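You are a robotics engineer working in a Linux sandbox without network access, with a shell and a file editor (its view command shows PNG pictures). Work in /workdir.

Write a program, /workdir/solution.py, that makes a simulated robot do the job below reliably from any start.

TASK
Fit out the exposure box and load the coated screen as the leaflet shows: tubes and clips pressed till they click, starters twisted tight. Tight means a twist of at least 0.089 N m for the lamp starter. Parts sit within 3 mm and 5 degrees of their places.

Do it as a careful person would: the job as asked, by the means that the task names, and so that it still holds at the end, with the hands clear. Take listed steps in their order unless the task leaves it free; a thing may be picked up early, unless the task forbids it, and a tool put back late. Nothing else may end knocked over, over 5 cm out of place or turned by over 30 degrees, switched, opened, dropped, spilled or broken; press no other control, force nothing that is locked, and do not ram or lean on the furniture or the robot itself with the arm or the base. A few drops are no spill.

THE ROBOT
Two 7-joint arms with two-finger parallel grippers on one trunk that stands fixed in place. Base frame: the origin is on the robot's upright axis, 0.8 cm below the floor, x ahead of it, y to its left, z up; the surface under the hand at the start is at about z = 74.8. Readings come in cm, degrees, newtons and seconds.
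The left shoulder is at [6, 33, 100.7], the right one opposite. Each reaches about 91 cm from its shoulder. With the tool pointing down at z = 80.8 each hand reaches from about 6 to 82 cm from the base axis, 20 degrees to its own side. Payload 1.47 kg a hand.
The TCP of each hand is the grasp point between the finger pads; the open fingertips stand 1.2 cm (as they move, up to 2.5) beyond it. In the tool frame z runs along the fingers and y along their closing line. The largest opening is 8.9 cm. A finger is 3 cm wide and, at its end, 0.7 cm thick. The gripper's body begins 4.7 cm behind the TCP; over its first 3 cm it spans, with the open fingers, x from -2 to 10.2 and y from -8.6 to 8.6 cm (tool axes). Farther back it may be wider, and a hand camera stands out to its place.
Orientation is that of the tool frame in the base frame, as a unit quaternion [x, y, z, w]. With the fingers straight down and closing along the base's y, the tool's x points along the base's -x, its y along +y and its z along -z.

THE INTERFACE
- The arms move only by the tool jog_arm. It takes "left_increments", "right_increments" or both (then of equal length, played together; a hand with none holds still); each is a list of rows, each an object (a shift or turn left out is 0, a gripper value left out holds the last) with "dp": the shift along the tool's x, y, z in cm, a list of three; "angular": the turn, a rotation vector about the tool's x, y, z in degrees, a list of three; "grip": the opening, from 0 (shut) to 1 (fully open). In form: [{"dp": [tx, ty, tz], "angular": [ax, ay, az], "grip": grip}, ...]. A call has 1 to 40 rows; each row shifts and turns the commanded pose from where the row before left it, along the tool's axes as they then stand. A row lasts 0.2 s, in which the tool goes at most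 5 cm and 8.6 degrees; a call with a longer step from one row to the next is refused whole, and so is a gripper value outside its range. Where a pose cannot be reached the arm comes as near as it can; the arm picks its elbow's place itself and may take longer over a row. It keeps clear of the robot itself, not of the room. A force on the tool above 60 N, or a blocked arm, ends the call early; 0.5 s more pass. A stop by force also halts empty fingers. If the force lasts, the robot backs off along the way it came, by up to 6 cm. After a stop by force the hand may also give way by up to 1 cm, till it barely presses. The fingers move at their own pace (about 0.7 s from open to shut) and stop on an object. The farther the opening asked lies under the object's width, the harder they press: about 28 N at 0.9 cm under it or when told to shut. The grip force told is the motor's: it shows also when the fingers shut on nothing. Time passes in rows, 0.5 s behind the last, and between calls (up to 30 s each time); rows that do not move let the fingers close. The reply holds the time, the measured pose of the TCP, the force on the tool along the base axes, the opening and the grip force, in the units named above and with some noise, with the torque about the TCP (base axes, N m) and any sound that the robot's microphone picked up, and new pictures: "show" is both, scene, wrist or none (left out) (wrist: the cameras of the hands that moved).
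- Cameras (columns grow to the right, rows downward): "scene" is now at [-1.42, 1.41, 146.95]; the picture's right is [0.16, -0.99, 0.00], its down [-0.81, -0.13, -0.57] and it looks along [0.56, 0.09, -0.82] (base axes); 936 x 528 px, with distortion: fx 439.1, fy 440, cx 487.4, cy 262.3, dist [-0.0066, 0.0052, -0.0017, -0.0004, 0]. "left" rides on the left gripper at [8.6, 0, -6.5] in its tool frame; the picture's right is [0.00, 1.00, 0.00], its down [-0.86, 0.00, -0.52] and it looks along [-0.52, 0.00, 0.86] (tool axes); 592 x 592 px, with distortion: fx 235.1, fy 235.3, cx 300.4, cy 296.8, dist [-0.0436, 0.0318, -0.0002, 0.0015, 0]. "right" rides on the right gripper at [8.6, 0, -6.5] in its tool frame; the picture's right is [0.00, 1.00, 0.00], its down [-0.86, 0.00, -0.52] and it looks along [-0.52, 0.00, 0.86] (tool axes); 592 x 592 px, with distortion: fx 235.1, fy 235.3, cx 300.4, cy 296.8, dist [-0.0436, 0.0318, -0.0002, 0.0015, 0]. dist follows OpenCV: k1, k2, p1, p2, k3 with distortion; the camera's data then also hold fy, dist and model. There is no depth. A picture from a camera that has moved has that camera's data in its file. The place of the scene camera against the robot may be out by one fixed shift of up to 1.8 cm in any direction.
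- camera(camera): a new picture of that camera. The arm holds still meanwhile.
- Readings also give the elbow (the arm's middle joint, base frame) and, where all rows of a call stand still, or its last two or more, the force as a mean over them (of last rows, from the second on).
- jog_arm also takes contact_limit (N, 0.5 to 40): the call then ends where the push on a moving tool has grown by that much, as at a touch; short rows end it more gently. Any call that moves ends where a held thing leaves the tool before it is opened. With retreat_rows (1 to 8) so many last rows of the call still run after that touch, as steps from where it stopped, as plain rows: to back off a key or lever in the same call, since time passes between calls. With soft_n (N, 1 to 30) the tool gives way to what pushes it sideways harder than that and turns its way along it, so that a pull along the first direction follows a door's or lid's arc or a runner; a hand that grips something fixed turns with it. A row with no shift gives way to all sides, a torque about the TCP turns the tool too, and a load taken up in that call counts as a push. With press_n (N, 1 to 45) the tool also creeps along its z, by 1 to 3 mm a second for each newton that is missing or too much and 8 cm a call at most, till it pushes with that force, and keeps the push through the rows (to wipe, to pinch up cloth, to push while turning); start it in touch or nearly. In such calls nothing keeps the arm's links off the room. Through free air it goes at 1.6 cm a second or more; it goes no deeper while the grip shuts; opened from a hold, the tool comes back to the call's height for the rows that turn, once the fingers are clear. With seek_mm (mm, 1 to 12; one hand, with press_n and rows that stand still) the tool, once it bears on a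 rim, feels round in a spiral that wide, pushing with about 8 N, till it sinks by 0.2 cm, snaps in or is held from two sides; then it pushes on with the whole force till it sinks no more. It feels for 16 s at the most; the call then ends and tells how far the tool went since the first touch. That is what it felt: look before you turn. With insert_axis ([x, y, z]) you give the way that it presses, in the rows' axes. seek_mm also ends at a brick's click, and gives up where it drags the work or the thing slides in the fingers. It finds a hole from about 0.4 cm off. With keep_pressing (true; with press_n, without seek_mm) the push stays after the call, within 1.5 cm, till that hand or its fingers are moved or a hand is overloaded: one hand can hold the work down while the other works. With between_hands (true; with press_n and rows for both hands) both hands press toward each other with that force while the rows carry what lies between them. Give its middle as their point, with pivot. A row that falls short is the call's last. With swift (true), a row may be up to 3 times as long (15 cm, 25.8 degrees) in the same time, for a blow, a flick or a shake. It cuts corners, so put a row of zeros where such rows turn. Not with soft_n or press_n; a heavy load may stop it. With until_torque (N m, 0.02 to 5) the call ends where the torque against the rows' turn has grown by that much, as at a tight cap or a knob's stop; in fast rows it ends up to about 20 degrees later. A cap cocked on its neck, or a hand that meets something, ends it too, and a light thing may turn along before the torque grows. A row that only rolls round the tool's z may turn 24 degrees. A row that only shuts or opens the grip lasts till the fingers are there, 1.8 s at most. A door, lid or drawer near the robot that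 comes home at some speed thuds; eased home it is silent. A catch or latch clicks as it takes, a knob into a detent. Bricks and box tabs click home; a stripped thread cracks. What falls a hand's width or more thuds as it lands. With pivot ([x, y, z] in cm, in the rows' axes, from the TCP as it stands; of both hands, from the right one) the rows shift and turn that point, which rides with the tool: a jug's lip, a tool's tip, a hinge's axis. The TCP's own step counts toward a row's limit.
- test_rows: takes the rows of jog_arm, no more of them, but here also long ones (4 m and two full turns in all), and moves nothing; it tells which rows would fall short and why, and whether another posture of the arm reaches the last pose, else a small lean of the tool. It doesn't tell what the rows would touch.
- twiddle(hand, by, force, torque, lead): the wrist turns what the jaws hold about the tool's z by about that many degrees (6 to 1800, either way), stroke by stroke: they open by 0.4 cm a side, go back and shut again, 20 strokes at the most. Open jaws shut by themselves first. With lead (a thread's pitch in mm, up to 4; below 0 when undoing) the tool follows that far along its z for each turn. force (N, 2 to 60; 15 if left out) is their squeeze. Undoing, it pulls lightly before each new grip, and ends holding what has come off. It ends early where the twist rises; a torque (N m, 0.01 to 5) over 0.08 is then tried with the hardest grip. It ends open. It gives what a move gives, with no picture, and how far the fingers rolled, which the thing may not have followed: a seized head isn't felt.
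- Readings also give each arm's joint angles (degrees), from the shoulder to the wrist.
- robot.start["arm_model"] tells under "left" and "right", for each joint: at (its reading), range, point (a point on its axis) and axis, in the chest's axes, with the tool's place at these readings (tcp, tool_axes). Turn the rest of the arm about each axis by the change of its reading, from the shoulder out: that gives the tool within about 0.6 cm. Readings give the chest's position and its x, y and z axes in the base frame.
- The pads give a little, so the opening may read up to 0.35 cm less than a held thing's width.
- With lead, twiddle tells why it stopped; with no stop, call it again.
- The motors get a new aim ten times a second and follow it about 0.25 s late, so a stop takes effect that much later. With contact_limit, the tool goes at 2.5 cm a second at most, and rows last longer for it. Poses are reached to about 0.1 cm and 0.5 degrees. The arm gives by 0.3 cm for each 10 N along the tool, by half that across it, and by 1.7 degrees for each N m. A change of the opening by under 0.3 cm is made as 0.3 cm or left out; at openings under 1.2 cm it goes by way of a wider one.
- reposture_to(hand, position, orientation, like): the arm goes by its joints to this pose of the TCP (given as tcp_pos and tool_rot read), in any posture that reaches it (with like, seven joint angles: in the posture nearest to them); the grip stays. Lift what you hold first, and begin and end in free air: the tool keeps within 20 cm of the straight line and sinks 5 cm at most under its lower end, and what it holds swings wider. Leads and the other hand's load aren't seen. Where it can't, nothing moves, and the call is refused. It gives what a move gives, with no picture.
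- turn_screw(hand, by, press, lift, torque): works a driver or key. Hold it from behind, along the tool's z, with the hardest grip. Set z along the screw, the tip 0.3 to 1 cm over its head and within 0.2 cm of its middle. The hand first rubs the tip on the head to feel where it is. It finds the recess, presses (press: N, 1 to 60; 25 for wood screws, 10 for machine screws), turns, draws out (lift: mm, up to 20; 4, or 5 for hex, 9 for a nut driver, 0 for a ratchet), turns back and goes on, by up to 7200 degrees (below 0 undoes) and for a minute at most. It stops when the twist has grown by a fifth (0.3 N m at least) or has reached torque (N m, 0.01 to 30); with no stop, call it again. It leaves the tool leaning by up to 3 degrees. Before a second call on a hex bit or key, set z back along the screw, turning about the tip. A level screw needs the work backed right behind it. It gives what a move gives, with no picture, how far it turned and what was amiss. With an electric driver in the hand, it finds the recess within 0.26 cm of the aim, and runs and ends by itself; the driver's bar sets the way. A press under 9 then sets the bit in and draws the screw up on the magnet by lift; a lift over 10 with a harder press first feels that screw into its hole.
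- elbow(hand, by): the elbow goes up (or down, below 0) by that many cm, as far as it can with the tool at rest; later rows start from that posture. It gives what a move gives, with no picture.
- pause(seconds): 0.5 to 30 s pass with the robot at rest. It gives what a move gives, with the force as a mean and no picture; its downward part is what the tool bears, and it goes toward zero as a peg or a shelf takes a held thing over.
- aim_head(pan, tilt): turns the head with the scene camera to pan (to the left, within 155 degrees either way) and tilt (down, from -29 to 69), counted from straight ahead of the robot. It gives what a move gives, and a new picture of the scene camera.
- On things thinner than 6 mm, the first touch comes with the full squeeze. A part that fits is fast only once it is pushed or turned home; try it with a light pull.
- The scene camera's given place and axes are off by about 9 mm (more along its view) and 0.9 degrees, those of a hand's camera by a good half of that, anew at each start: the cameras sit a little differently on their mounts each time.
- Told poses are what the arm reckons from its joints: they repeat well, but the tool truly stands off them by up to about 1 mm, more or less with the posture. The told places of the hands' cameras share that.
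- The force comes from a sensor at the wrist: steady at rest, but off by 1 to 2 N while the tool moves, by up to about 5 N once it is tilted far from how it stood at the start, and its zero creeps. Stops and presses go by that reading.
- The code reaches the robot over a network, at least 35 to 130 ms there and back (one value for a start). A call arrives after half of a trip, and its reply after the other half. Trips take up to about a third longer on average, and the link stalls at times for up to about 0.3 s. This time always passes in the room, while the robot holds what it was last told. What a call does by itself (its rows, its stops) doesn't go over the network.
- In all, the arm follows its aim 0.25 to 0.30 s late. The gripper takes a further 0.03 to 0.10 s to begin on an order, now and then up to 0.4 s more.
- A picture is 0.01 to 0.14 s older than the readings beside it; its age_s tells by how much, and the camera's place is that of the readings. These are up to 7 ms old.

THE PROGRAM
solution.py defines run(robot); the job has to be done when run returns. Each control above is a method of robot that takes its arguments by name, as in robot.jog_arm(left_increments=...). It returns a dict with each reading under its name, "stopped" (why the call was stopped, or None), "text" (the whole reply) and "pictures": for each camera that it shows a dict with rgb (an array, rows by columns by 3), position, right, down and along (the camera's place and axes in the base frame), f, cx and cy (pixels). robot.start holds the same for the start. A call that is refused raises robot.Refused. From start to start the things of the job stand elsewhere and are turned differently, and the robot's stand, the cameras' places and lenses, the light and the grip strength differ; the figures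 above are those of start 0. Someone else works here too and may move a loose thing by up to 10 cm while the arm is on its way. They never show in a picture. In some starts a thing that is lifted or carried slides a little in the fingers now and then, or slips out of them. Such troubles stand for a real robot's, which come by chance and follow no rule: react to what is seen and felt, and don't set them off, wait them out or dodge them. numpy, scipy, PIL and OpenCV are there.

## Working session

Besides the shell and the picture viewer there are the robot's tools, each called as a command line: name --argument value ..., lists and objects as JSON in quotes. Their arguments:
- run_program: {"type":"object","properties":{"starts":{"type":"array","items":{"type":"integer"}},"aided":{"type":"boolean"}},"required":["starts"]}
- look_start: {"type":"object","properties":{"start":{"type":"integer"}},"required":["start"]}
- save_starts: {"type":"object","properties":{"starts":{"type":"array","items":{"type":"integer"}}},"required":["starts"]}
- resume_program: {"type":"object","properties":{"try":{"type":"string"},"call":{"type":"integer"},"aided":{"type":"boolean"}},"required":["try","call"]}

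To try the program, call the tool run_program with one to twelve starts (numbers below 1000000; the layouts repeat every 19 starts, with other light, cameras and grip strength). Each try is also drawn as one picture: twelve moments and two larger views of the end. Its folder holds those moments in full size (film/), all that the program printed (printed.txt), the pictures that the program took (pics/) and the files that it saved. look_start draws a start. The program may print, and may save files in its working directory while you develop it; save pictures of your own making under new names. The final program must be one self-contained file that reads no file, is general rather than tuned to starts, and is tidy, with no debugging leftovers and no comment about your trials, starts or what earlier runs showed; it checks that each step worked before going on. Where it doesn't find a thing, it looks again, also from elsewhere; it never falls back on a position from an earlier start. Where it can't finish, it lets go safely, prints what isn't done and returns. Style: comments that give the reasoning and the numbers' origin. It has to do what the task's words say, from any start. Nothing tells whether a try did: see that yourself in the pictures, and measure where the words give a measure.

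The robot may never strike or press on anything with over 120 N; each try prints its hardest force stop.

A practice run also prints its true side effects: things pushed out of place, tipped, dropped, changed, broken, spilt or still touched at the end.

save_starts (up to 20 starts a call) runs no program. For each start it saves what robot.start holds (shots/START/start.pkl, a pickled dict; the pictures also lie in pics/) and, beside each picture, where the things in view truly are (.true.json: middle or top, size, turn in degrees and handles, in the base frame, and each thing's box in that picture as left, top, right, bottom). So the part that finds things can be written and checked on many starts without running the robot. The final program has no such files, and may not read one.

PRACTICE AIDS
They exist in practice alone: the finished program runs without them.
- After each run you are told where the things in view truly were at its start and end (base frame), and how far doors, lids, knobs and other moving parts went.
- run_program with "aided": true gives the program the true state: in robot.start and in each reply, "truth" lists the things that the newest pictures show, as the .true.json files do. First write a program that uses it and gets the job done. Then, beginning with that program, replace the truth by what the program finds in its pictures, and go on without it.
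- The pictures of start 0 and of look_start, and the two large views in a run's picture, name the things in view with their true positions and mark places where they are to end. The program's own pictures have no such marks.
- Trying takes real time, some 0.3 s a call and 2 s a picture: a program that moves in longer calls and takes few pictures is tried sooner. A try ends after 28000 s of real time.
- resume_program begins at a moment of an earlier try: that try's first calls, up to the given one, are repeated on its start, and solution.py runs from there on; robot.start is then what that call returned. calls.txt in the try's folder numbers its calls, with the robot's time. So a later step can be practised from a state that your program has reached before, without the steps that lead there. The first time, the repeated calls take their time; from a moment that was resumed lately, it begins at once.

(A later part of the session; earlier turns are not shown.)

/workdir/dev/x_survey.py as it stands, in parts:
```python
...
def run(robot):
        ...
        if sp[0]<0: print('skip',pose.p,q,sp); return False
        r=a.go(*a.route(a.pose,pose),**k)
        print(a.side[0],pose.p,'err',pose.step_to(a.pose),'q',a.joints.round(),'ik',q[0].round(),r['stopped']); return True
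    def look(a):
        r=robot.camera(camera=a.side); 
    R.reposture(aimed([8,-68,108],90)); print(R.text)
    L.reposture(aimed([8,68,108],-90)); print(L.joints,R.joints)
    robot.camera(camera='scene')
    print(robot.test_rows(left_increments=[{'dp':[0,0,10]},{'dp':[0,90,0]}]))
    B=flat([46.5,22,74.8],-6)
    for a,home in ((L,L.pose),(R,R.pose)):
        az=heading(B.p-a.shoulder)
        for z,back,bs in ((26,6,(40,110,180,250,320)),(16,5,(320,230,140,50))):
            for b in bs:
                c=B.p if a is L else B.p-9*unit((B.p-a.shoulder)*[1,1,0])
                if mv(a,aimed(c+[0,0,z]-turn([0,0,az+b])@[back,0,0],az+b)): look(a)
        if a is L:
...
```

run_program --starts '[116,117,118,119,120,121,122,123,124,125,126,134]'

```text
start 116: the program ran to its end; ended at 1499 s after 899 calls; force stops 0; side effects: none; picture: runs/047_start116/film.png
truly, at the start (base frame, cm): exposure box middle [63.0, 26.4, 78.7], turned 170.0 degrees; acrylic pane middle [64.7, 69.6, 77.0], turned -104.0 degrees; coated screen middle [87.1, 64.1, 76.5], turned -104.0 degrees; pressure pad middle [73.3, -9.6, 78.2], turned -101.0 degrees; steel weight middle [65.6, 2.7, 78.6], turned 79.0 degrees; steel weight middle [64.0, -5.2, 78.6], turned 79.0 degrees; lamp tube middle [42.3, -3.4, 76.7], turned -101.0 degrees; lamp tube middle [46.9, -4.3, 76.7], turned -101.0 degrees; lamp tube middle [51.5, -5.2, 76.7], turned -101.0 degrees; lamp starter middle [49.5, 8.8, 76.5], turned -4.0 degrees; lamp starter middle [58.6, -0.4, 77.2], turned 79.0 degrees; lamp starter middle [55.6, -6.1, 76.5], turned 31.0 degrees; pane clip middle [56.9, -12.2, 76.4], turned -115.0 degrees; pane clip middle [43.9, -18.5, 76.2], turned -161.0 degrees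; pane clip middle [62.8, -12.8, 76.4], turned 79.0 degrees; pane clip middle [63.3, -30.6, 75.8], turned -53.0 degrees
truly, at the end (base frame, cm): exposure box middle [62.9, 26.5, 78.7], turned 170.0 degrees; acrylic pane middle [62.9, 26.5, 82.6], turned 170.0 degrees; coated screen middle [63.0, 26.5, 82.6], turned 170.0 degrees; pressure pad middle [63.0, 26.6, 84.5], turned -11.0 degrees; steel weight middle [70.9, 25.0, 87.8], turned 98.0 degrees; steel weight middle [55.3, 28.0, 87.8], turned 98.0 degrees; lamp tube middle [64.8, 19.8, 77.9], turned -10.0 degrees; lamp tube middle [67.0, 32.0, 77.9], turned -10.0 degrees; lamp starter middle [49.8, 22.4, 78.6], turned -60.0 degrees; lamp starter middle [52.0, 34.7, 78.6], turned 84.0 degrees; pane clip middle [54.4, 41.3, 82.5], turned -63.0 degrees; pane clip middle [71.5, 11.6, 82.5], turned -82.0 degrees; pane clip middle [76.0, 37.5, 82.5], turned 125.0 degrees; pane clip middle [49.8, 15.4, 82.5], turned -6.0 degrees
All parts are fitted.

start 117: the program ran to its end; ended at 1442 s after 854 calls; force stops 0; side effects: none; picture: runs/047_start117/film.png
truly, at the start (base frame, cm): exposure box middle [62.5, 14.6, 77.5], turned 156.0 degrees; acrylic pane middle [66.2, 56.3, 75.7], turned -105.0 degrees; coated screen middle [88.9, 53.0, 75.3], turned 80.0 degrees; pressure pad middle [72.2, -24.0, 77.0], turned -104.0 degrees; steel weight middle [65.1, -11.4, 77.3], turned 76.0 degrees; steel weight middle [64.1, -20.7, 77.3], turned -105.0 degrees; lamp tube middle [41.5, -16.4, 75.5], turned -104.0 degrees; lamp tube middle [46.1, -17.5, 75.5], turned -104.0 degrees; lamp tube middle [50.7, -18.6, 75.5], turned -104.0 degrees; lamp starter middle [57.9, -8.2, 75.3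], turned -12.0 degrees; lamp starter middle [58.0, -14.2, 76.0], turned 76.0 degrees; lamp starter middle [56.7, -19.4, 76.0], turned 76.0 degrees; pane clip middle [55.3, -25.1, 75.1], turned 76.0 degrees; pane clip middle [49.3, -33.1, 75.1], turned -7.0 degrees; pane clip middle [61.6, -26.7, 75.1], turned 76.0 degrees; pane clip middle [55.2, -42.1, 74.5], turned 48.0 degrees
truly, at the end (base frame, cm): exposure box middle [62.5, 14.6, 77.5], turned 156.0 degrees; acrylic pane middle [62.5, 14.7, 81.3], turned 156.0 degrees; coated screen middle [62.5, 14.7, 81.4], turned -24.0 degrees; pressure pad middle [62.5, 14.7, 83.2], turned -24.0 degrees; steel weight middle [69.9, 11.3, 86.6], turned 82.0 degrees; steel weight middle [55.2, 18.0, 86.6], turned -100.0 degrees; lamp tube middle [67.8, 19.0, 76.7], turned -24.0 degrees; lamp tube middle [62.6, 7.7, 76.7], turned -25.0 degrees; lamp starter middle [53.9, 25.3, 77.4], turned -55.0 degrees; lamp starter middle [51.4, 19.7, 77.4], turned 51.0 degrees; lamp starter middle [48.8, 14.0, 77.4], turned 52.0 degrees; pane clip middle [77.9, 22.0, 81.3], turned 109.0 degrees; pane clip middle [57.9, 31.1, 81.3], turned 103.0 degrees; pane clip middle [47.0, 7.3, 81.3], turned 113.0 degrees; pane clip middle [67.1, -1.8, 81.3], turned 86.0 degrees
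Looking again, since the pane clip is not where it was.
All parts are fitted.

start 118: the program ran to its end; ended at 1206 s after 772 calls; force stops 0; side effects: none; picture: runs/047_start118/film.png
truly, at the start (base frame, cm): exposure box middle [62.3, -2.3, 78.7], turned -12.0 degrees; acrylic pane middle [62.4, 35.8, 76.9], turned -99.0 degrees; coated screen middle [85.1, 32.1, 76.5], turned -99.0 degrees; pressure pad middle [71.5, -41.7, 78.2], turned -130.0 degrees; steel weight middle [61.3, -27.5, 78.5], turned 76.0 degrees; steel weight middle [59.3, -35.3, 78.5], turned 76.0 degrees; lamp tube middle [37.7, -32.5, 76.7], turned -104.0 degrees; lamp tube middle [42.3, -33.6, 76.7], turned -104.0 degrees; lamp tube middle [46.9, -34.7, 76.7], turned -104.0 degrees; lamp starter middle [55.5, -21.1, 76.2], turned 80.0 degrees; lamp starter middle [54.2, -30.3, 77.2], turned 76.0 degrees; lamp starter middle [52.9, -35.5, 77.2], turned 76.0 degrees; pane clip middle [41.7, -18.6, 76.2], turned -63.0 degrees; pane clip middle [51.9, -48.7, 76.3], turned -94.0 degrees; pane clip middle [57.8, -42.8, 76.3], turned 76.0 degrees; pane clip middle [58.5, -60.7, 75.7], turned 40.0 degrees
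truly, at the end (base frame, cm): exposure box middle [62.3, -2.2, 78.7], turned -12.0 degrees; acrylic pane middle [62.4, -2.3, 82.5], turned -12.0 degrees; coated screen middle [62.4, -2.3, 82.6], turned 168.0 degrees; pressure pad middle [62.4, -2.2, 84.4], turned 168.0 degrees; steel weight middle [70.4, -3.8, 87.8], turned 49.0 degrees; steel weight middle [54.7, -0.5, 87.8], turned 109.0 degrees; lamp tube middle [58.1, -7.7, 77.9], turned 168.0 degrees; lamp tube middle [60.6, 4.4, 77.9], turned 168.0 degrees; lamp tube middle [59.4, -1.6, 77.9], turned 168.0 degrees; lamp starter middle [75.5, 1.3, 78.6], turned -62.0 degrees; pane clip middle [75.7, 8.3, 82.4], turned 12.0 degrees; pane clip middle [48.9, -12.8, 82.4], turned -56.0 degrees; pane clip middle [70.4, -17.3, 82.4], turned 110.0 degrees; pane clip middle [54.2, 12.8, 82.4], turned 116.0 degrees; lamp board middle [53.9, -36.5, 75.6], turned -104.0 degrees
All parts are fitted.

start 119: the program ran to its end; ended at 1480 s after 910 calls; force stops 0; side effects: none; picture: runs/047_start119/film.png
truly, at the start (base frame, cm): exposure box middle [59.7, 11.4, 77.5], turned 167.0 degrees; acrylic pane middle [64.9, 55.7, 75.7], turned -103.0 degrees; coated screen middle [91.5, 50.2, 75.3], turned -110.0 degrees; pressure pad middle [71.1, -33.6, 76.9], turned -45.0 degrees; steel weight middle [58.8, -12.4, 77.3], turned 75.0 degrees; steel weight middle [57.2, -18.4, 77.3], turned -89.0 degrees; lamp tube middle [35.3, -17.2, 75.5], turned -105.0 degrees; lamp tube middle [39.8, -18.3, 75.5], turned -105.0 degrees; lamp tube middle [44.4, -19.5, 75.5], turned -105.0 degrees; lamp starter middle [53.1, -9.9, 76.0], turned 75.0 degrees; lamp starter middle [52.5, -16.1,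 75.2], turned 72.0 degrees; lamp starter middle [50.4, -20.4, 76.0], turned 75.0 degrees; pane clip middle [48.9, -26.1, 75.1], turned 75.0 degrees; pane clip middle [36.8, -32.6, 75.0], turned -79.0 degrees; pane clip middle [54.1, -28.0, 75.1], turned -4.0 degrees; pane clip middle [53.6, -33.8, 75.1], turned 75.0 degrees
truly, at the end (base frame, cm): exposure box middle [59.7, 11.3, 77.5], turned 167.0 degrees; acrylic pane middle [59.6, 11.4, 81.3], turned 167.0 degrees; coated screen middle [59.7, 11.3, 81.4], turned 167.0 degrees; pressure pad middle [59.7, 11.3, 83.2], turned -13.0 degrees; steel weight middle [67.5, 9.4, 86.6], turned 92.0 degrees; steel weight middle [52.0, 13.2, 86.6], turned -57.0 degrees; lamp tube middle [61.3, 4.6, 76.7], turned -13.0 degrees; lamp tube middle [64.0, 16.7, 76.7], turned -13.0 degrees; lamp tube middle [62.6, 10.6, 76.7], turned -12.0 degrees; lamp starter middle [46.4, 7.9, 77.4], turned 12.0 degrees; lamp starter middle [49.2, 20.0, 77.4], turned 48.0 degrees; pane clip middle [73.3, 21.7, 81.2], turned 123.0 degrees; pane clip middle [51.9, 26.5, 81.2], turned -18.0 degrees; pane clip middle [46.1, 1.0, 81.2], turned 34.0 degrees; pane clip middle [67.5, -3.9, 81.2], turned 101.0 degrees
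All parts are fitted.

start 120: the program ran to its end; ended at 1611 s after 988 calls; force stops 0; side effects: none; picture: runs/047_start120/film.png
truly, at the start (base frame, cm): exposure box middle [54.8, 21.5, 78.8], turned -93.0 degrees; acrylic pane middle [51.7, 62.2, 77.1], turned 85.0 degrees; coated screen middle [82.8, 67.4, 76.6], turned 57.0 degrees; pressure pad middle [77.9, -20.8, 78.3], turned -50.0 degrees; steel weight middle [62.0, -3.9, 78.7], turned 84.0 degrees; steel weight middle [61.2, -11.8, 78.7], turned 84.0 degrees; lamp tube middle [39.5, -12.2, 76.8], turned -96.0 degrees; lamp tube middle [44.1, -12.7, 76.8], turned -96.0 degrees; lamp tube middle [48.8, -13.1, 76.8], turned -96.0 degrees; lamp starter middle [55.9, -2.3, 77.3], turned 84.0 degrees; lamp starter middle [57.0, -6.6, 76.6], turned 79.0 degrees; lamp starter middle [56.5, -10.9, 76.6], turned 93.0 degrees; pane clip middle [54.6, -17.3, 76.5], turned 45.0 degrees; pane clip middle [47.1, -27.6, 76.4], turned -58.0 degrees; pane clip middle [60.8, -19.5, 76.5], turned 84.0 degrees; pane clip middle [57.4, -34.4, 75.9], turned -96.0 degrees
truly, at the end (base frame, cm): exposure box middle [54.8, 21.5, 78.8], turned -94.0 degrees; acrylic pane middle [54.8, 21.5, 82.7], turned 86.0 degrees; coated screen middle [66.1, 62.5, 76.6], turned 35.0 degrees; pressure pad middle [77.9, -20.8, 78.3], turned -50.0 degrees; steel weight middle [62.0, -3.9, 78.7], turned 84.0 degrees; steel weight middle [61.2, -11.8, 78.7], turned 84.0 degrees; lamp tube middle [48.8, 24.9, 78.1], turned -94.0 degrees; lamp tube middle [55.0, 24.5, 78.1], turned -94.0 degrees; lamp tube middle [61.1, 24.1, 78.1], turned -94.0 degrees; lamp starter middle [47.8, 9.7, 78.8], turned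 51.0 degrees; lamp starter middle [54.0, 9.3, 78.8], turned -2.0 degrees; lamp starter middle [60.2, 8.9, 78.8], turned -3.0 degrees; pane clip middle [67.1, 9.6, 82.6], turned 71.0 degrees; pane clip middle [42.4, 33.3, 82.6], turned -35.0 degrees; pane clip middle [68.5, 31.6, 82.6], turned 116.0 degrees; pane clip middle [41.0, 11.3, 82.6], turned -41.0 degrees
Stopped, since not every coated screen can be fitted.
Not fitted: 1 x coated screen, 1 x pressure pad, 2 x steel weight.

start 121: the program ran to its end; ended at 1362 s after 853 calls; force stops 0; side effects: none; picture: runs/047_start121/film.png
truly, at the start (base frame, cm): exposure box middle [56.5, 11.4, 77.5], turned -90.0 degrees; acrylic pane middle [47.2, 51.3, 75.8], turned -87.0 degrees; coated screen middle [70.1, 52.5, 75.3], turned -87.0 degrees; pressure pad middle [71.7, -22.1, 77.0], turned -90.0 degrees; steel weight middle [61.7, -11.6, 77.4], turned 90.0 degrees; steel weight middle [62.4, -22.0, 77.4], turned 140.0 degrees; lamp tube middle [40.1, -22.1, 75.5], turned -90.0 degrees; lamp tube middle [44.8, -22.1, 75.5], turned -90.0 degrees; lamp tube middle [49.5, -22.1, 75.5], turned -90.0 degrees; lamp starter middle [36.3, -26.6, 75.3], turned 90.0 degrees; lamp starter middle [55.5, -16.0, 76.0], turned 90.0 degrees; lamp starter middle [55.5, -21.4, 76.0], turned 90.0 degrees; pane clip middle [55.9, -11.1, 75.2], turned -62.0 degrees; pane clip middle [52.6, -37.0, 74.9], turned -71.0 degrees; pane clip middle [63.7, -31.5, 75.2], turned 9.0 degrees; pane clip middle [72.4, -43.0, 74.6], turned -145.0 degrees
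truly, at the end (base frame, cm): exposure box middle [56.8, 11.5, 77.5], turned -91.0 degrees; acrylic pane middle [56.8, 11.4, 81.4], turned -91.0 degrees; coated screen middle [56.8, 11.4, 81.4], turned 89.0 degrees; pressure pad middle [56.8, 11.5, 83.3], turned -90.0 degrees; steel weight middle [56.9, 19.5, 86.6], turned 119.0 degrees; steel weight middle [56.9, 3.6, 86.6], turned 155.0 degrees; lamp tube middle [63.1, 14.3, 76.7], turned -91.0 degrees; lamp tube middle [56.9, 14.5, 76.7], turned -91.0 degrees; lamp tube middle [50.7, 14.6, 76.7], turned -91.0 degrees; lamp starter middle [62.8, -0.9, 77.4], turned -10.0 degrees; lamp starter middle [50.4, -0.6, 77.4], turned 74.0 degrees; pane clip middle [69.7, 0.2, 81.3], turned -174.0 degrees; pane clip middle [70.1, 22.2, 81.3], turned -89.0 degrees; pane clip middle [43.5, 0.7, 81.3], turned 60.0 degrees; pane clip middle [43.9, 22.7, 81.3], turned -68.0 degrees; pane board middle [56.5, 51.8, 73.9], turned -87.0 degrees
All parts are fitted.

start 122: the program ran to its end; ended at 1464 s after 911 calls; force stops 0; side effects: none; picture: runs/047_start122/film.png
truly, at the start (base frame, cm): exposure box middle [50.6, 17.7, 78.8], turned -92.0 degrees; acrylic pane middle [46.4, 55.2, 77.1], turned -93.0 degrees; coated screen middle [74.1, 55.6, 76.6], turned -62.0 degrees; pressure pad middle [76.7, -21.7, 78.1], turned -109.0 degrees; steel weight middle [63.7, -10.1, 78.7], turned 130.0 degrees; steel weight middle [58.5, -16.6, 78.7], turned 86.0 degrees; lamp tube middle [36.7, -17.4, 76.8], turned -94.0 degrees; lamp tube middle [41.4, -17.7, 76.8], turned -94.0 degrees; lamp tube middle [46.1, -18.1, 76.8], turned -94.0 degrees; lamp starter middle [41.9, -4.0, 76.6], turned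 16.0 degrees; lamp starter middle [52.6, -12.5, 77.3], turned 86.0 degrees; lamp starter middle [52.1, -17.9, 77.3], turned 86.0 degrees; pane clip middle [51.7, -23.8, 76.5], turned 86.0 degrees; pane clip middle [51.3, -32.1, 76.5], turned -51.0 degrees; pane clip middle [63.3, -24.5, 76.5], turned 41.0 degrees; pane clip middle [57.4, -32.7, 76.5], turned 123.0 degrees
truly, at the end (base frame, cm): exposure box middle [50.6, 17.7, 78.8], turned -92.0 degrees; acrylic pane middle [50.6, 17.8, 82.7], turned -92.0 degrees; coated screen middle [50.6, 17.8, 82.7], turned -92.0 degrees; pressure pad middle [50.7, 17.7, 84.6], turned -92.0 degrees; steel weight middle [50.9, 25.6, 87.9], turned -155.0 degrees; steel weight middle [50.3, 9.8, 87.9], turned 113.0 degrees; lamp tube middle [56.9, 20.5, 78.0], turned -92.0 degrees; lamp tube middle [44.5, 20.9, 78.0], turned -92.0 degrees; lamp starter middle [56.3, 5.3, 78.7], turned 7.0 degrees; lamp starter middle [44.0, 5.7, 78.7], turned 54.0 degrees; lamp starter middle [50.2, 5.5, 78.7], turned 62.0 degrees; pane clip middle [64.1, 28.2, 82.6], turned 125.0 degrees; pane clip middle [63.3, 6.2, 82.6], turned -117.0 degrees; pane clip middle [37.9, 29.1, 82.6], turned 35.0 degrees; pane clip middle [37.1, 7.2, 82.6], turned 175.0 degrees; pane board middle [55.8, 54.6, 75.2], turned -93.0 degrees
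Looking again, since the acrylic pane slipped out of the fingers.
Looking again, since the steel weight does not go home.
All parts are fitted.

start 123: the program ran to its end; ended at 1318 s after 836 calls; force stops 0; side effects: none; picture: runs/047_start123/film.png
truly, at the start (base frame, cm): exposure box middle [49.8, 25.2, 77.3], turned -75.0 degrees; acrylic pane middle [34.3, 64.1, 75.5], turned -76.0 degrees; coated screen middle [60.9, 75.9, 75.1], turned -40.0 degrees; pressure pad middle [81.8, -3.1, 76.6], turned -23.0 degrees; steel weight middle [60.7, 2.3, 77.1], turned 101.0 degrees; steel weight middle [61.0, -4.2, 77.1], turned -170.0 degrees; lamp tube middle [41.4, -12.1, 75.3], turned -79.0 degrees; lamp tube middle [46.0, -11.2, 75.3], turned -79.0 degrees; lamp tube middle [50.6, -10.3, 75.3], turned -79.0 degrees; lamp starter middle [54.4, 2.1, 75.8], turned 101.0 degrees; lamp starter middle [53.0, -3.7, 75.1], turned 13.0 degrees; lamp starter middle [56.4, -8.5, 75.8], turned 101.0 degrees; pane clip middle [57.5, -14.3, 74.9], turned 101.0 degrees; pane clip middle [50.0, -25.6, 74.7], turned -154.0 degrees; pane clip middle [65.0, -12.3, 74.9], turned 34.0 degrees; pane clip middle [66.9, -27.8, 74.3], turned -44.0 degrees
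truly, at the end (base frame, cm): exposure box middle [49.7, 25.3, 77.3], turned -75.0 degrees; acrylic pane middle [49.7, 25.2, 81.1], turned -75.0 degrees; coated screen middle [49.7, 25.2, 81.2], turned -75.0 degrees; pressure pad middle [49.7, 25.2, 83.0], turned -75.0 degrees; steel weight middle [51.9, 17.5, 86.4], turned 116.0 degrees; steel weight middle [47.7, 32.9, 86.4], turned -140.0 degrees; lamp tube middle [54.9, 29.8, 76.5], turned -75.0 degrees; lamp tube middle [43.0, 26.5, 76.5], turned -75.0 degrees; lamp starter middle [58.9, 15.1, 77.2], turned -75.0 degrees; lamp starter middle [46.9, 11.9, 77.2], turned 86.0 degrees; pane clip middle [65.2, 18.0, 81.1], turned 115.0 degrees; pane clip middle [59.5, 39.3, 81.1], turned -172.0 degrees; pane clip middle [34.2, 32.5, 81.1], turned 109.0 degrees; pane clip middle [39.9, 11.2, 81.1], turned 16.0 degrees; pane board middle [43.4, 66.4, 73.7], turned -76.0 degrees
All parts are fitted.

start 124: the program ran to its end; ended at 1369 s after 874 calls; force stops 0; side effects: none; picture: runs/047_start124/film.png
truly, at the start (base frame, cm): exposure box middle [51.5, 25.8, 78.7], turned -83.0 degrees; acrylic pane middle [40.5, 65.8, 76.9], turned -87.0 degrees; coated screen middle [71.7, 68.6, 76.5], turned -169.0 degrees; pressure pad middle [72.7, -8.7, 78.2], turned -87.0 degrees; steel weight middle [62.2, 1.3, 78.5], turned 93.0 degrees; steel weight middle [62.6, -6.7, 78.5], turned 93.0 degrees; lamp tube middle [41.1, -10.3, 76.7], turned -87.0 degrees; lamp tube middle [45.8, -10.1, 76.7], turned -87.0 degrees; lamp tube middle [50.5, -9.8, 76.7], turned -87.0 degrees; lamp starter middle [56.6, 6.7, 75.9], turned -143.0 degrees; lamp starter middle [56.9, -3.7, 76.4],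 turned 101.0 degrees; lamp starter middle [56.5, -8.8, 77.2], turned 93.0 degrees; pane clip middle [57.3, -15.7, 76.3], turned -50.0 degrees; pane clip middle [60.3, -23.3, 76.3], turned 171.0 degrees; pane clip middle [63.3, -14.4, 76.3], turned 93.0 degrees; pane clip middle [71.4, -31.8, 75.7], turned 154.0 degrees
truly, at the end (base frame, cm): exposure box middle [51.5, 25.8, 78.7], turned -83.0 degrees; acrylic pane middle [51.5, 25.8, 82.5], turned -83.0 degrees; coated screen middle [51.6, 25.7, 82.6], turned 97.0 degrees; pressure pad middle [51.6, 25.8, 84.4], turned -83.0 degrees; steel weight middle [50.6, 33.7, 87.8], turned 130.0 degrees; steel weight middle [52.6, 17.9, 87.8], turned 99.0 degrees; lamp tube middle [45.0, 28.0, 77.9], turned -83.0 degrees; lamp tube middle [57.3, 29.5, 77.9], turned -83.0 degrees; lamp starter middle [46.8, 13.0, 78.6], turned -60.0 degrees; lamp starter middle [59.1, 14.5, 78.6], turned 70.0 degrees; pane clip middle [63.2, 38.3, 82.5], turned -21.0 degrees; pane clip middle [39.8, 13.3, 82.5], turned -152.0 degrees; pane clip middle [65.8, 16.5, 82.5], turned 131.0 degrees; pane clip middle [37.2, 35.2, 82.5], turned -153.0 degrees; pane board middle [49.9, 66.3, 75.1], turned -87.0 degrees
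All parts are fitted.

start 125: the program ran to its end; ended at 1426 s after 851 calls; force stops 0; side effects: none; picture: runs/047_start125/film.png
truly, at the start (base frame, cm): exposure box middle [46.9, 26.7, 77.0], turned -76.0 degrees; acrylic pane middle [30.6, 61.9, 75.2], turned -75.0 degrees; coated screen middle [52.8, 67.7, 74.8], turned -75.0 degrees; pressure pad middle [79.0, -3.4, 76.4], turned -111.0 degrees; steel weight middle [58.9, 7.9, 76.8], turned -173.0 degrees; steel weight middle [61.8, -3.1, 76.8], turned 104.0 degrees; lamp tube middle [41.5, -10.9, 75.0], turned -76.0 degrees; lamp tube middle [46.0, -9.7, 75.0], turned -76.0 degrees; lamp tube middle [50.6, -8.5, 75.0], turned -76.0 degrees; lamp starter middle [53.6, 4.1, 75.5], turned 104.0 degrees; lamp starter middle [53.0, -2.0, 74.8], turned 22.0 degrees; lamp starter middle [56.2, -6.3, 75.5], turned 104.0 degrees; pane clip middle [66.3, -11.7, 74.6], turned -157.0 degrees; pane clip middle [47.7, -24.7, 74.4], turned 68.0 degrees; pane clip middle [60.2, -17.4, 74.6], turned 69.0 degrees; pane clip middle [67.6, -31.2, 74.0], turned -167.0 degrees
truly, at the end (base frame, cm): exposure box middle [46.7, 26.7, 77.0], turned -75.0 degrees; acrylic pane middle [46.8, 26.6, 80.8], turned -76.0 degrees; coated screen middle [46.8, 26.7, 80.9], turned 104.0 degrees; pressure pad middle [46.7, 26.7, 82.7], turned -75.0 degrees; steel weight middle [48.9, 19.0, 86.1], turned -143.0 degrees; steel weight middle [44.7, 34.4, 86.1], turned 134.0 degrees; lamp tube middle [52.0, 31.1, 76.2], turned -75.0 degrees; lamp tube middle [40.0, 28.0, 76.2], turned -75.0 degrees; lamp starter middle [49.8, 14.9, 76.9], turned 74.0 degrees; lamp starter middle [55.8, 16.4,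 76.9], turned -76.0 degrees; lamp starter middle [43.8, 13.3, 76.9], turned 89.0 degrees; pane clip middle [31.3, 34.0, 80.8], turned -68.0 degrees; pane clip middle [56.6, 40.6, 80.8], turned -137.0 degrees; pane clip middle [62.2, 19.3, 80.8], turned 127.0 degrees; pane clip middle [36.8, 12.7, 80.8], turned -106.0 degrees; pane board middle [39.7, 64.3, 73.4], turned -75.0 degrees
All parts are fitted.

start 126: the program ran to its end; ended at 1095 s after 691 calls; force stops 0; side effects: none; picture: runs/047_start126/film.png
truly, at the start (base frame, cm): exposure box middle [55.0, 1.0, 78.5], turned 171.0 degrees; acrylic pane middle [51.3, 47.0, 76.7], turned -98.0 degrees; coated screen middle [82.5, 39.3, 76.3], turned 165.0 degrees; pressure pad middle [66.7, -39.1, 77.9], turned 65.0 degrees; steel weight middle [53.2, -19.8, 78.3], turned 80.0 degrees; steel weight middle [51.9, -27.7, 78.3], turned 80.0 degrees; lamp tube middle [30.1, -26.5, 76.5], turned -100.0 degrees; lamp tube middle [34.8, -27.3, 76.5], turned -100.0 degrees; lamp tube middle [39.4, -28.1, 76.5], turned -100.0 degrees; lamp starter middle [47.3, -17.8, 77.0], turned 80.0 degrees; lamp starter middle [46.4, -23.1, 77.0], turned 80.0 degrees; lamp starter middle [45.5, -28.4, 77.0], turned 80.0 degrees; pane clip middle [44.5, -34.2, 76.1], turned 80.0 degrees; pane clip middle [43.4, -40.4, 76.1], turned 80.0 degrees; pane clip middle [55.1, -35.0, 76.1], turned -80.0 degrees; pane clip middle [53.3, -44.4, 76.1], turned -15.0 degrees
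truly, at the end (base frame, cm): exposure box middle [55.0, 0.9, 78.5], turned 171.0 degrees; acrylic pane middle [54.9, 0.9, 82.3], turned -9.0 degrees; coated screen middle [55.0, 0.9, 82.4], turned 171.0 degrees; pressure pad middle [55.0, 0.9, 84.2], turned -10.0 degrees; steel weight middle [62.9, -0.4, 87.6], turned 100.0 degrees; steel weight middle [47.2, 2.4, 87.6], turned 116.0 degrees; lamp tube middle [57.9, 0.5, 77.7], turned -9.0 degrees; lamp tube middle [57.0, -5.7, 77.7], turned -9.0 degrees; lamp tube middle [58.9, 6.6, 77.7], turned -9.0 degrees; lamp starter middle [43.9, 9.0, 78.4], turned 71.0 degrees; lamp starter middle [41.9, -3.3, 78.4], turned 86.0 degrees; pane clip middle [67.9, 12.1, 82.3], turned 177.0 degrees; pane clip middle [42.0, -10.3, 82.3], turned 135.0 degrees; pane clip middle [46.2, 15.6, 82.3], turned -25.0 degrees; pane clip middle [63.8, -13.7, 82.3], turned 20.0 degrees; lamp board middle [46.5, -29.3, 75.4], turned -100.0 degrees
All parts are fitted.

start 134: the program ran to its end; ended at 1444 s after 895 calls; force stops 0; side effects: none; picture: runs/047_start134/film.png
truly, at the start (base frame, cm): exposure box middle [48.7, 20.7, 77.2], turned -91.0 degrees; acrylic pane middle [43.5, 61.4, 75.4], turned -91.0 degrees; coated screen middle [75.7, 64.3, 74.9], turned 64.0 degrees; pressure pad middle [71.3, -18.8, 76.6], turned 77.0 degrees; steel weight middle [67.8, 0.9, 76.8], turned 97.0 degrees; steel weight middle [55.5, -10.9, 77.0], turned 155.0 degrees; lamp tube middle [33.3, -13.9, 75.1], turned -91.0 degrees; lamp tube middle [38.0, -14.0, 75.1], turned -91.0 degrees; lamp tube middle [42.7, -14.1, 75.1], turned -91.0 degrees; lamp starter middle [49.0, -2.8, 75.7], turned 89.0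 degrees; lamp starter middle [48.8, -8.2, 75.7], turned 89.0 degrees; lamp starter middle [47.1, -11.7, 74.9], turned 8.0 degrees; pane clip middle [41.0, 0.3, 74.7], turned 119.0 degrees; pane clip middle [48.4, -25.8, 74.8], turned 89.0 degrees; pane clip middle [59.0, -19.7, 74.8], turned -143.0 degrees; pane clip middle [59.9, -29.7, 74.6], turned 162.0 degrees
truly, at the end (base frame, cm): exposure box middle [48.7, 20.7, 77.2], turned -91.0 degrees; acrylic pane middle [48.7, 20.7, 81.0], turned -91.0 degrees; coated screen middle [48.7, 20.7, 81.1], turned -92.0 degrees; pressure pad middle [48.6, 20.7, 82.9], turned 88.0 degrees; steel weight middle [48.5, 12.7, 86.3], turned 90.0 degrees; steel weight middle [48.9, 28.6, 86.3], turned -161.0 degrees; lamp tube middle [55.0, 23.6, 76.4], turned -91.0 degrees; lamp tube middle [42.6, 23.8, 76.4], turned -91.0 degrees; lamp starter middle [42.2, 8.7, 77.1], turned 58.0 degrees; lamp starter middle [48.4, 8.5, 77.1], turned 42.0 degrees; lamp starter middle [54.6, 8.4, 77.1], turned -10.0 degrees; pane clip middle [61.5, 9.4, 80.9], turned -167.0 degrees; pane clip middle [35.8, 32.0, 80.9], turned 37.0 degrees; pane clip middle [35.3, 10.0, 80.9], turned -99.0 degrees; pane clip middle [62.0, 31.4, 80.9], turned 155.0 degrees; pane board middle [52.9, 61.2, 73.6], turned -91.0 degrees
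All parts are fitted.
```

```bash
cd /workdir; cat dev/keep.sh; ls runs | tail -14; ls runs/047_start120 runs/047_start120/pics | tail -70 | tr '\n' ' '; wc -l runs/047_start120/calls.txt
```

```text
#!/bin/bash
# keep.sh 024 -> copies runs/024_start* (pics, fits, log) to data/
cd /workdir; for d in runs/$1_start*; do n=data/$(basename $d); mkdir -p $n; cp -r $d/pics $d/fits.pkl $d/log.txt $n/ 2>/dev/null; done; df -h /workdir | tail -1
045_start115
046_start115
047_start116
047_start117
047_start118
047_start119
047_start120
047_start121
047_start122
047_start123
047_start124
047_start125
047_start126
047_start134
683_left.json 683_left.png 686_left.json 686_left.png 689_left.json 689_left.png 715_left.json 715_left.png 717_left.json 717_left.png 721_right.json 721_right.png 724_right.json 724_right.png 737_right.json 737_right.png 739_right.json 739_right.png 764_left.json 764_left.png 767_left.json 767_left.png 779_left.json 779_left.png 781_left.json 781_left.png 806_left.json 806_left.png 809_left.json 809_left.png 821_left.json 821_left.png 823_left.json 823_left.png 852_right.json 852_right.png 855_right.json 855_right.png 867_right.json 867_right.png 869_right.json 869_right.png 886_left.json 886_left.png 889_left.json 889_left.png 891_left.json 891_left.png 894_left.json 894_left.png 906_left.json 906_left.png 908_left.json 908_left.png 918_left.json 918_left.png 921_left.json 921_left.png 932_left.json 932_left.png 934_left.json 934_left.png 963_left.json 963_left.png 966_left.json 966_left.png 982_left.json 982_left.png 985_left.json 985_left.png 988 runs/047_start120/calls.txt
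```

View /workdir/runs/047_start120/film.png

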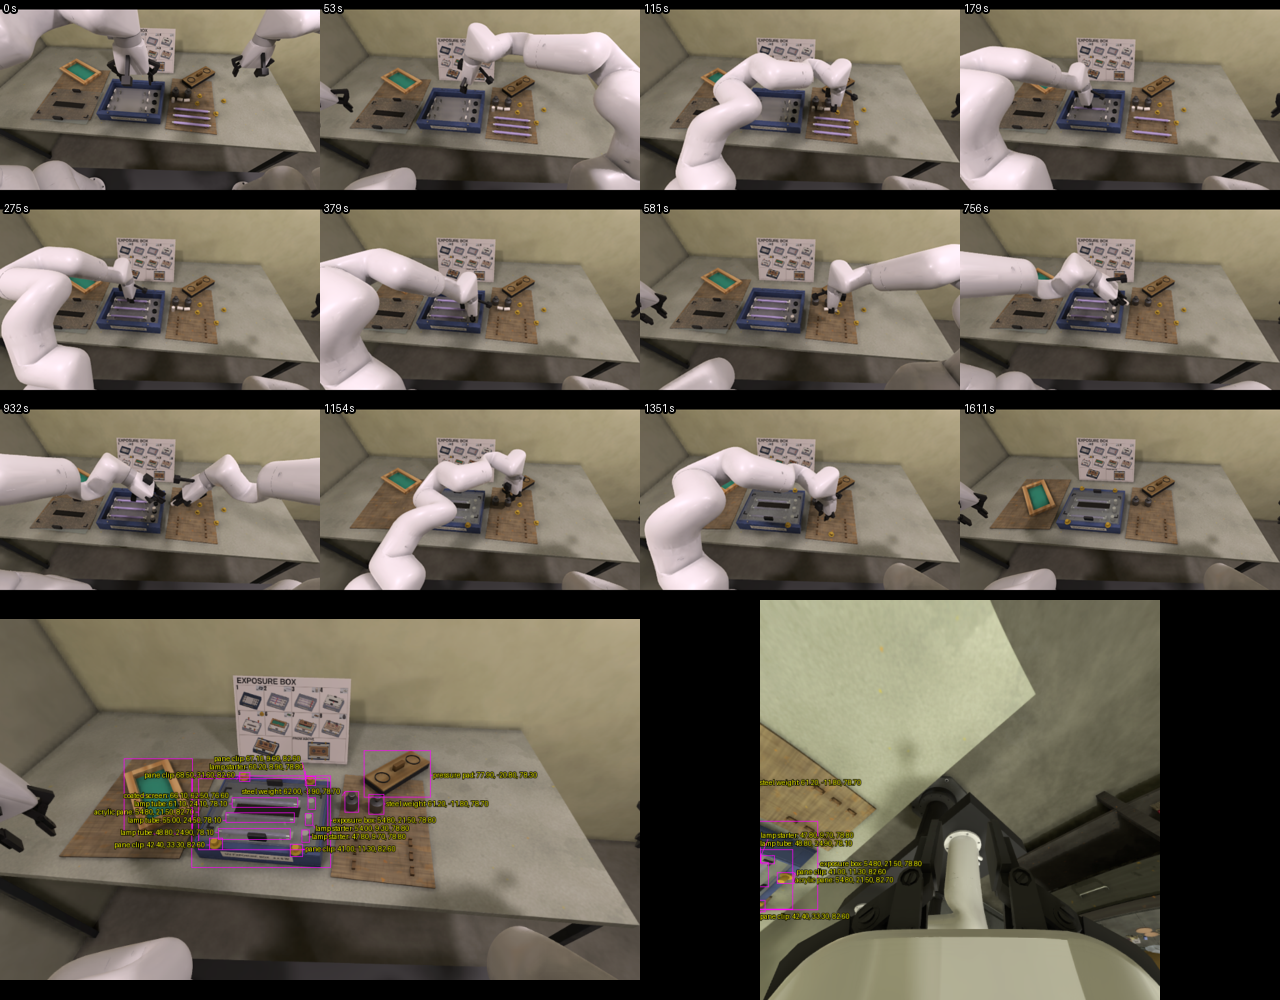

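```bash
cd /workdir && mkdir -p data/047_start120 && cp -r runs/047_start120/pics runs/047_start120/calls.txt data/047_start120/ ; sed -n '880,988p' runs/047_start120/calls.txt | cut -c1-110 | awk '{printf "%s | ", $0} END {print ""}' | sed 's/jog_arm//g; s/left_increments/L/g; s/right_increments/R/g' | cut -c1-6000; cat dev/sheet.py
```

```text
880 1422.9 s  | 881 1424.2 s  | 882 1425.4 s  | 883 1426.6 s  | 884 1427.8 s  | 885 1429.0 s  | 886 1430.2 s  | 887 1431.4 s  | 888 1432.7 s  | 889 1433.9 s  | 890 1435.1 s  | 891 1436.3 s  | 892 1440.3 s  | 893 1444.3 s  | 894 1448.3 s  | 895 1449.6 s  | 896 1450.8 s  | 897 1452.0 s  | 898 1453.2 s  | 899 1454.4 s  | 900 1455.5 s  | 901 1456.7 s  | 902 1462.2 s  | 903 1463.0 s  | 904 1464.7 s  | 905 1467.5 s  | 906 1468.3 s  | 907 1469.5 s  | 908 1470.3 s  | 909 1471.1 s  | 910 1472.5 s  | 911 1473.7 s  | 912 1474.5 s  | 913 1475.3 s  | 914 1476.2 s  | 915 1477.4 s  | 916 1478.6 s  | 917 1484.2 s  | 918 1485.5 s  | 919 1486.9 s  | 920 1488.3 s  | 921 1492.5 s  | 922 1493.3 s  | 923 1495.2 s  | 924 1497.2 s  | 925 1498.1 s  | 926 1500.8 s  | 927 1503.0 s  | 928 1504.2 s  | 929 1505.0 s  | 930 1505.9 s  | 931 1506.7 s  | 932 1507.7 s  | 933 1509.3 s  | 934 1518.0 s  | 935 1519.5 s  | 936 1520.9 s  | 937 1522.3 s  | 938 1526.1 s  | 939 1526.9 s  | 940 1529.0 s  | 941 1530.8 s  | 942 1531.6 s  | 943 1533.9 s  | 944 1534.7 s  | 945 1536.7 s  | 946 1538.5 s  | 947 1539.3 s  | 948 1546.0 s  | 949 1546.8 s  | 950 1548.8 s  | 951 1550.7 s  | 952 1551.5 s  | 953 1555.9 s  | 954 1556.7 s  | 955 1558.7 s  | 956 1560.3 s  | 957 1561.1 s  | 958 1563.6 s  | 959 1564.4 s  | 960 1566.4 s  | 961 1568.2 s  | 962 1569.0 s  | 963 1571.3 s  | 964 1572.1 s  | 965 1574.1 s  | 966 1575.7 s  | 967 1576.5 s  | 968 1578.8 s  | 969 1579.6 s  | 970 1581.6 s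  | 971 1583.2 s  | 972 1584.0 s  | 973 1586.4 s  | 974 1587.2 s  | 975 1589.2 s  | 976 1590.8 s  | 977 1591.7 s  | 978 1593.9 s  | 979 1594.8 s  | 980 1596.8 s  | 981 1598.2 s  | 982 1599.0 s  | 983 1601.4 s  | 984 1602.3 s  | 985 1604.3 s  | 986 1605.9 s  | 987 1606.7 s  | 988 1610.8 s  | 
"""sheet.py folder first last [cols size] -> tmp/a.png of the pics numbered first..last"""
import sys,glob,os,json,cv2,numpy as np
d,a,b=sys.argv[1],int(sys.argv[2]),int(sys.argv[3]); cols=int(sys.argv[4]) if len(sys.argv)>4 else 5; sz=int(sys.argv[5]) if len(sys.argv)>5 else 300
F=sorted((int(os.path.basename(f).split('_')[0]),f) for f in glob.glob(d+'/pics/*.png')); I=[]
for n,f in F:
    if a<=n<=b:
        im=cv2.resize(cv2.imread(f),(sz,sz),interpolation=cv2.INTER_AREA); j=json.load(open(f[:-3]+'json'))
        cv2.putText(im,'%s %s'%(os.path.basename(f)[:-4],np.round(j['position']).astype(int)),(3,14),0,.45,(0,255,255),1); I.append(im)
I+=[I[0]*0]*(-len(I)%cols)
cv2.imwrite('/workdir/tmp/a.png',np.vstack([np.hstack(I[k:k+cols]) for k in range(0,len(I),cols)]))
```

```bash
cd /workdir && ls runs/047_start120/pics | grep png | sort -n | tail -32 | tr '\n' ' '; python3 dev/sheet.py runs/047_start120 1000 9999 6 240
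```

```text
891_left.png 894_left.png 906_left.png 908_left.png 918_left.png 921_left.png 932_left.png 934_left.png 963_left.png 966_left.png 982_left.png 985_left.png 1000_left.png 1003_left.png 1005_left.png 1008_left.png 1010_left.png 1013_left.png 1015_left.png 1018_left.png 1020_left.png 1023_left.png 1025_left.png 1028_left.png 1031_left.png 1034_left.png 1036_left.png 1039_left.png 1041_left.png 1044_left.png 1046_left.png 1049_left.png 
```

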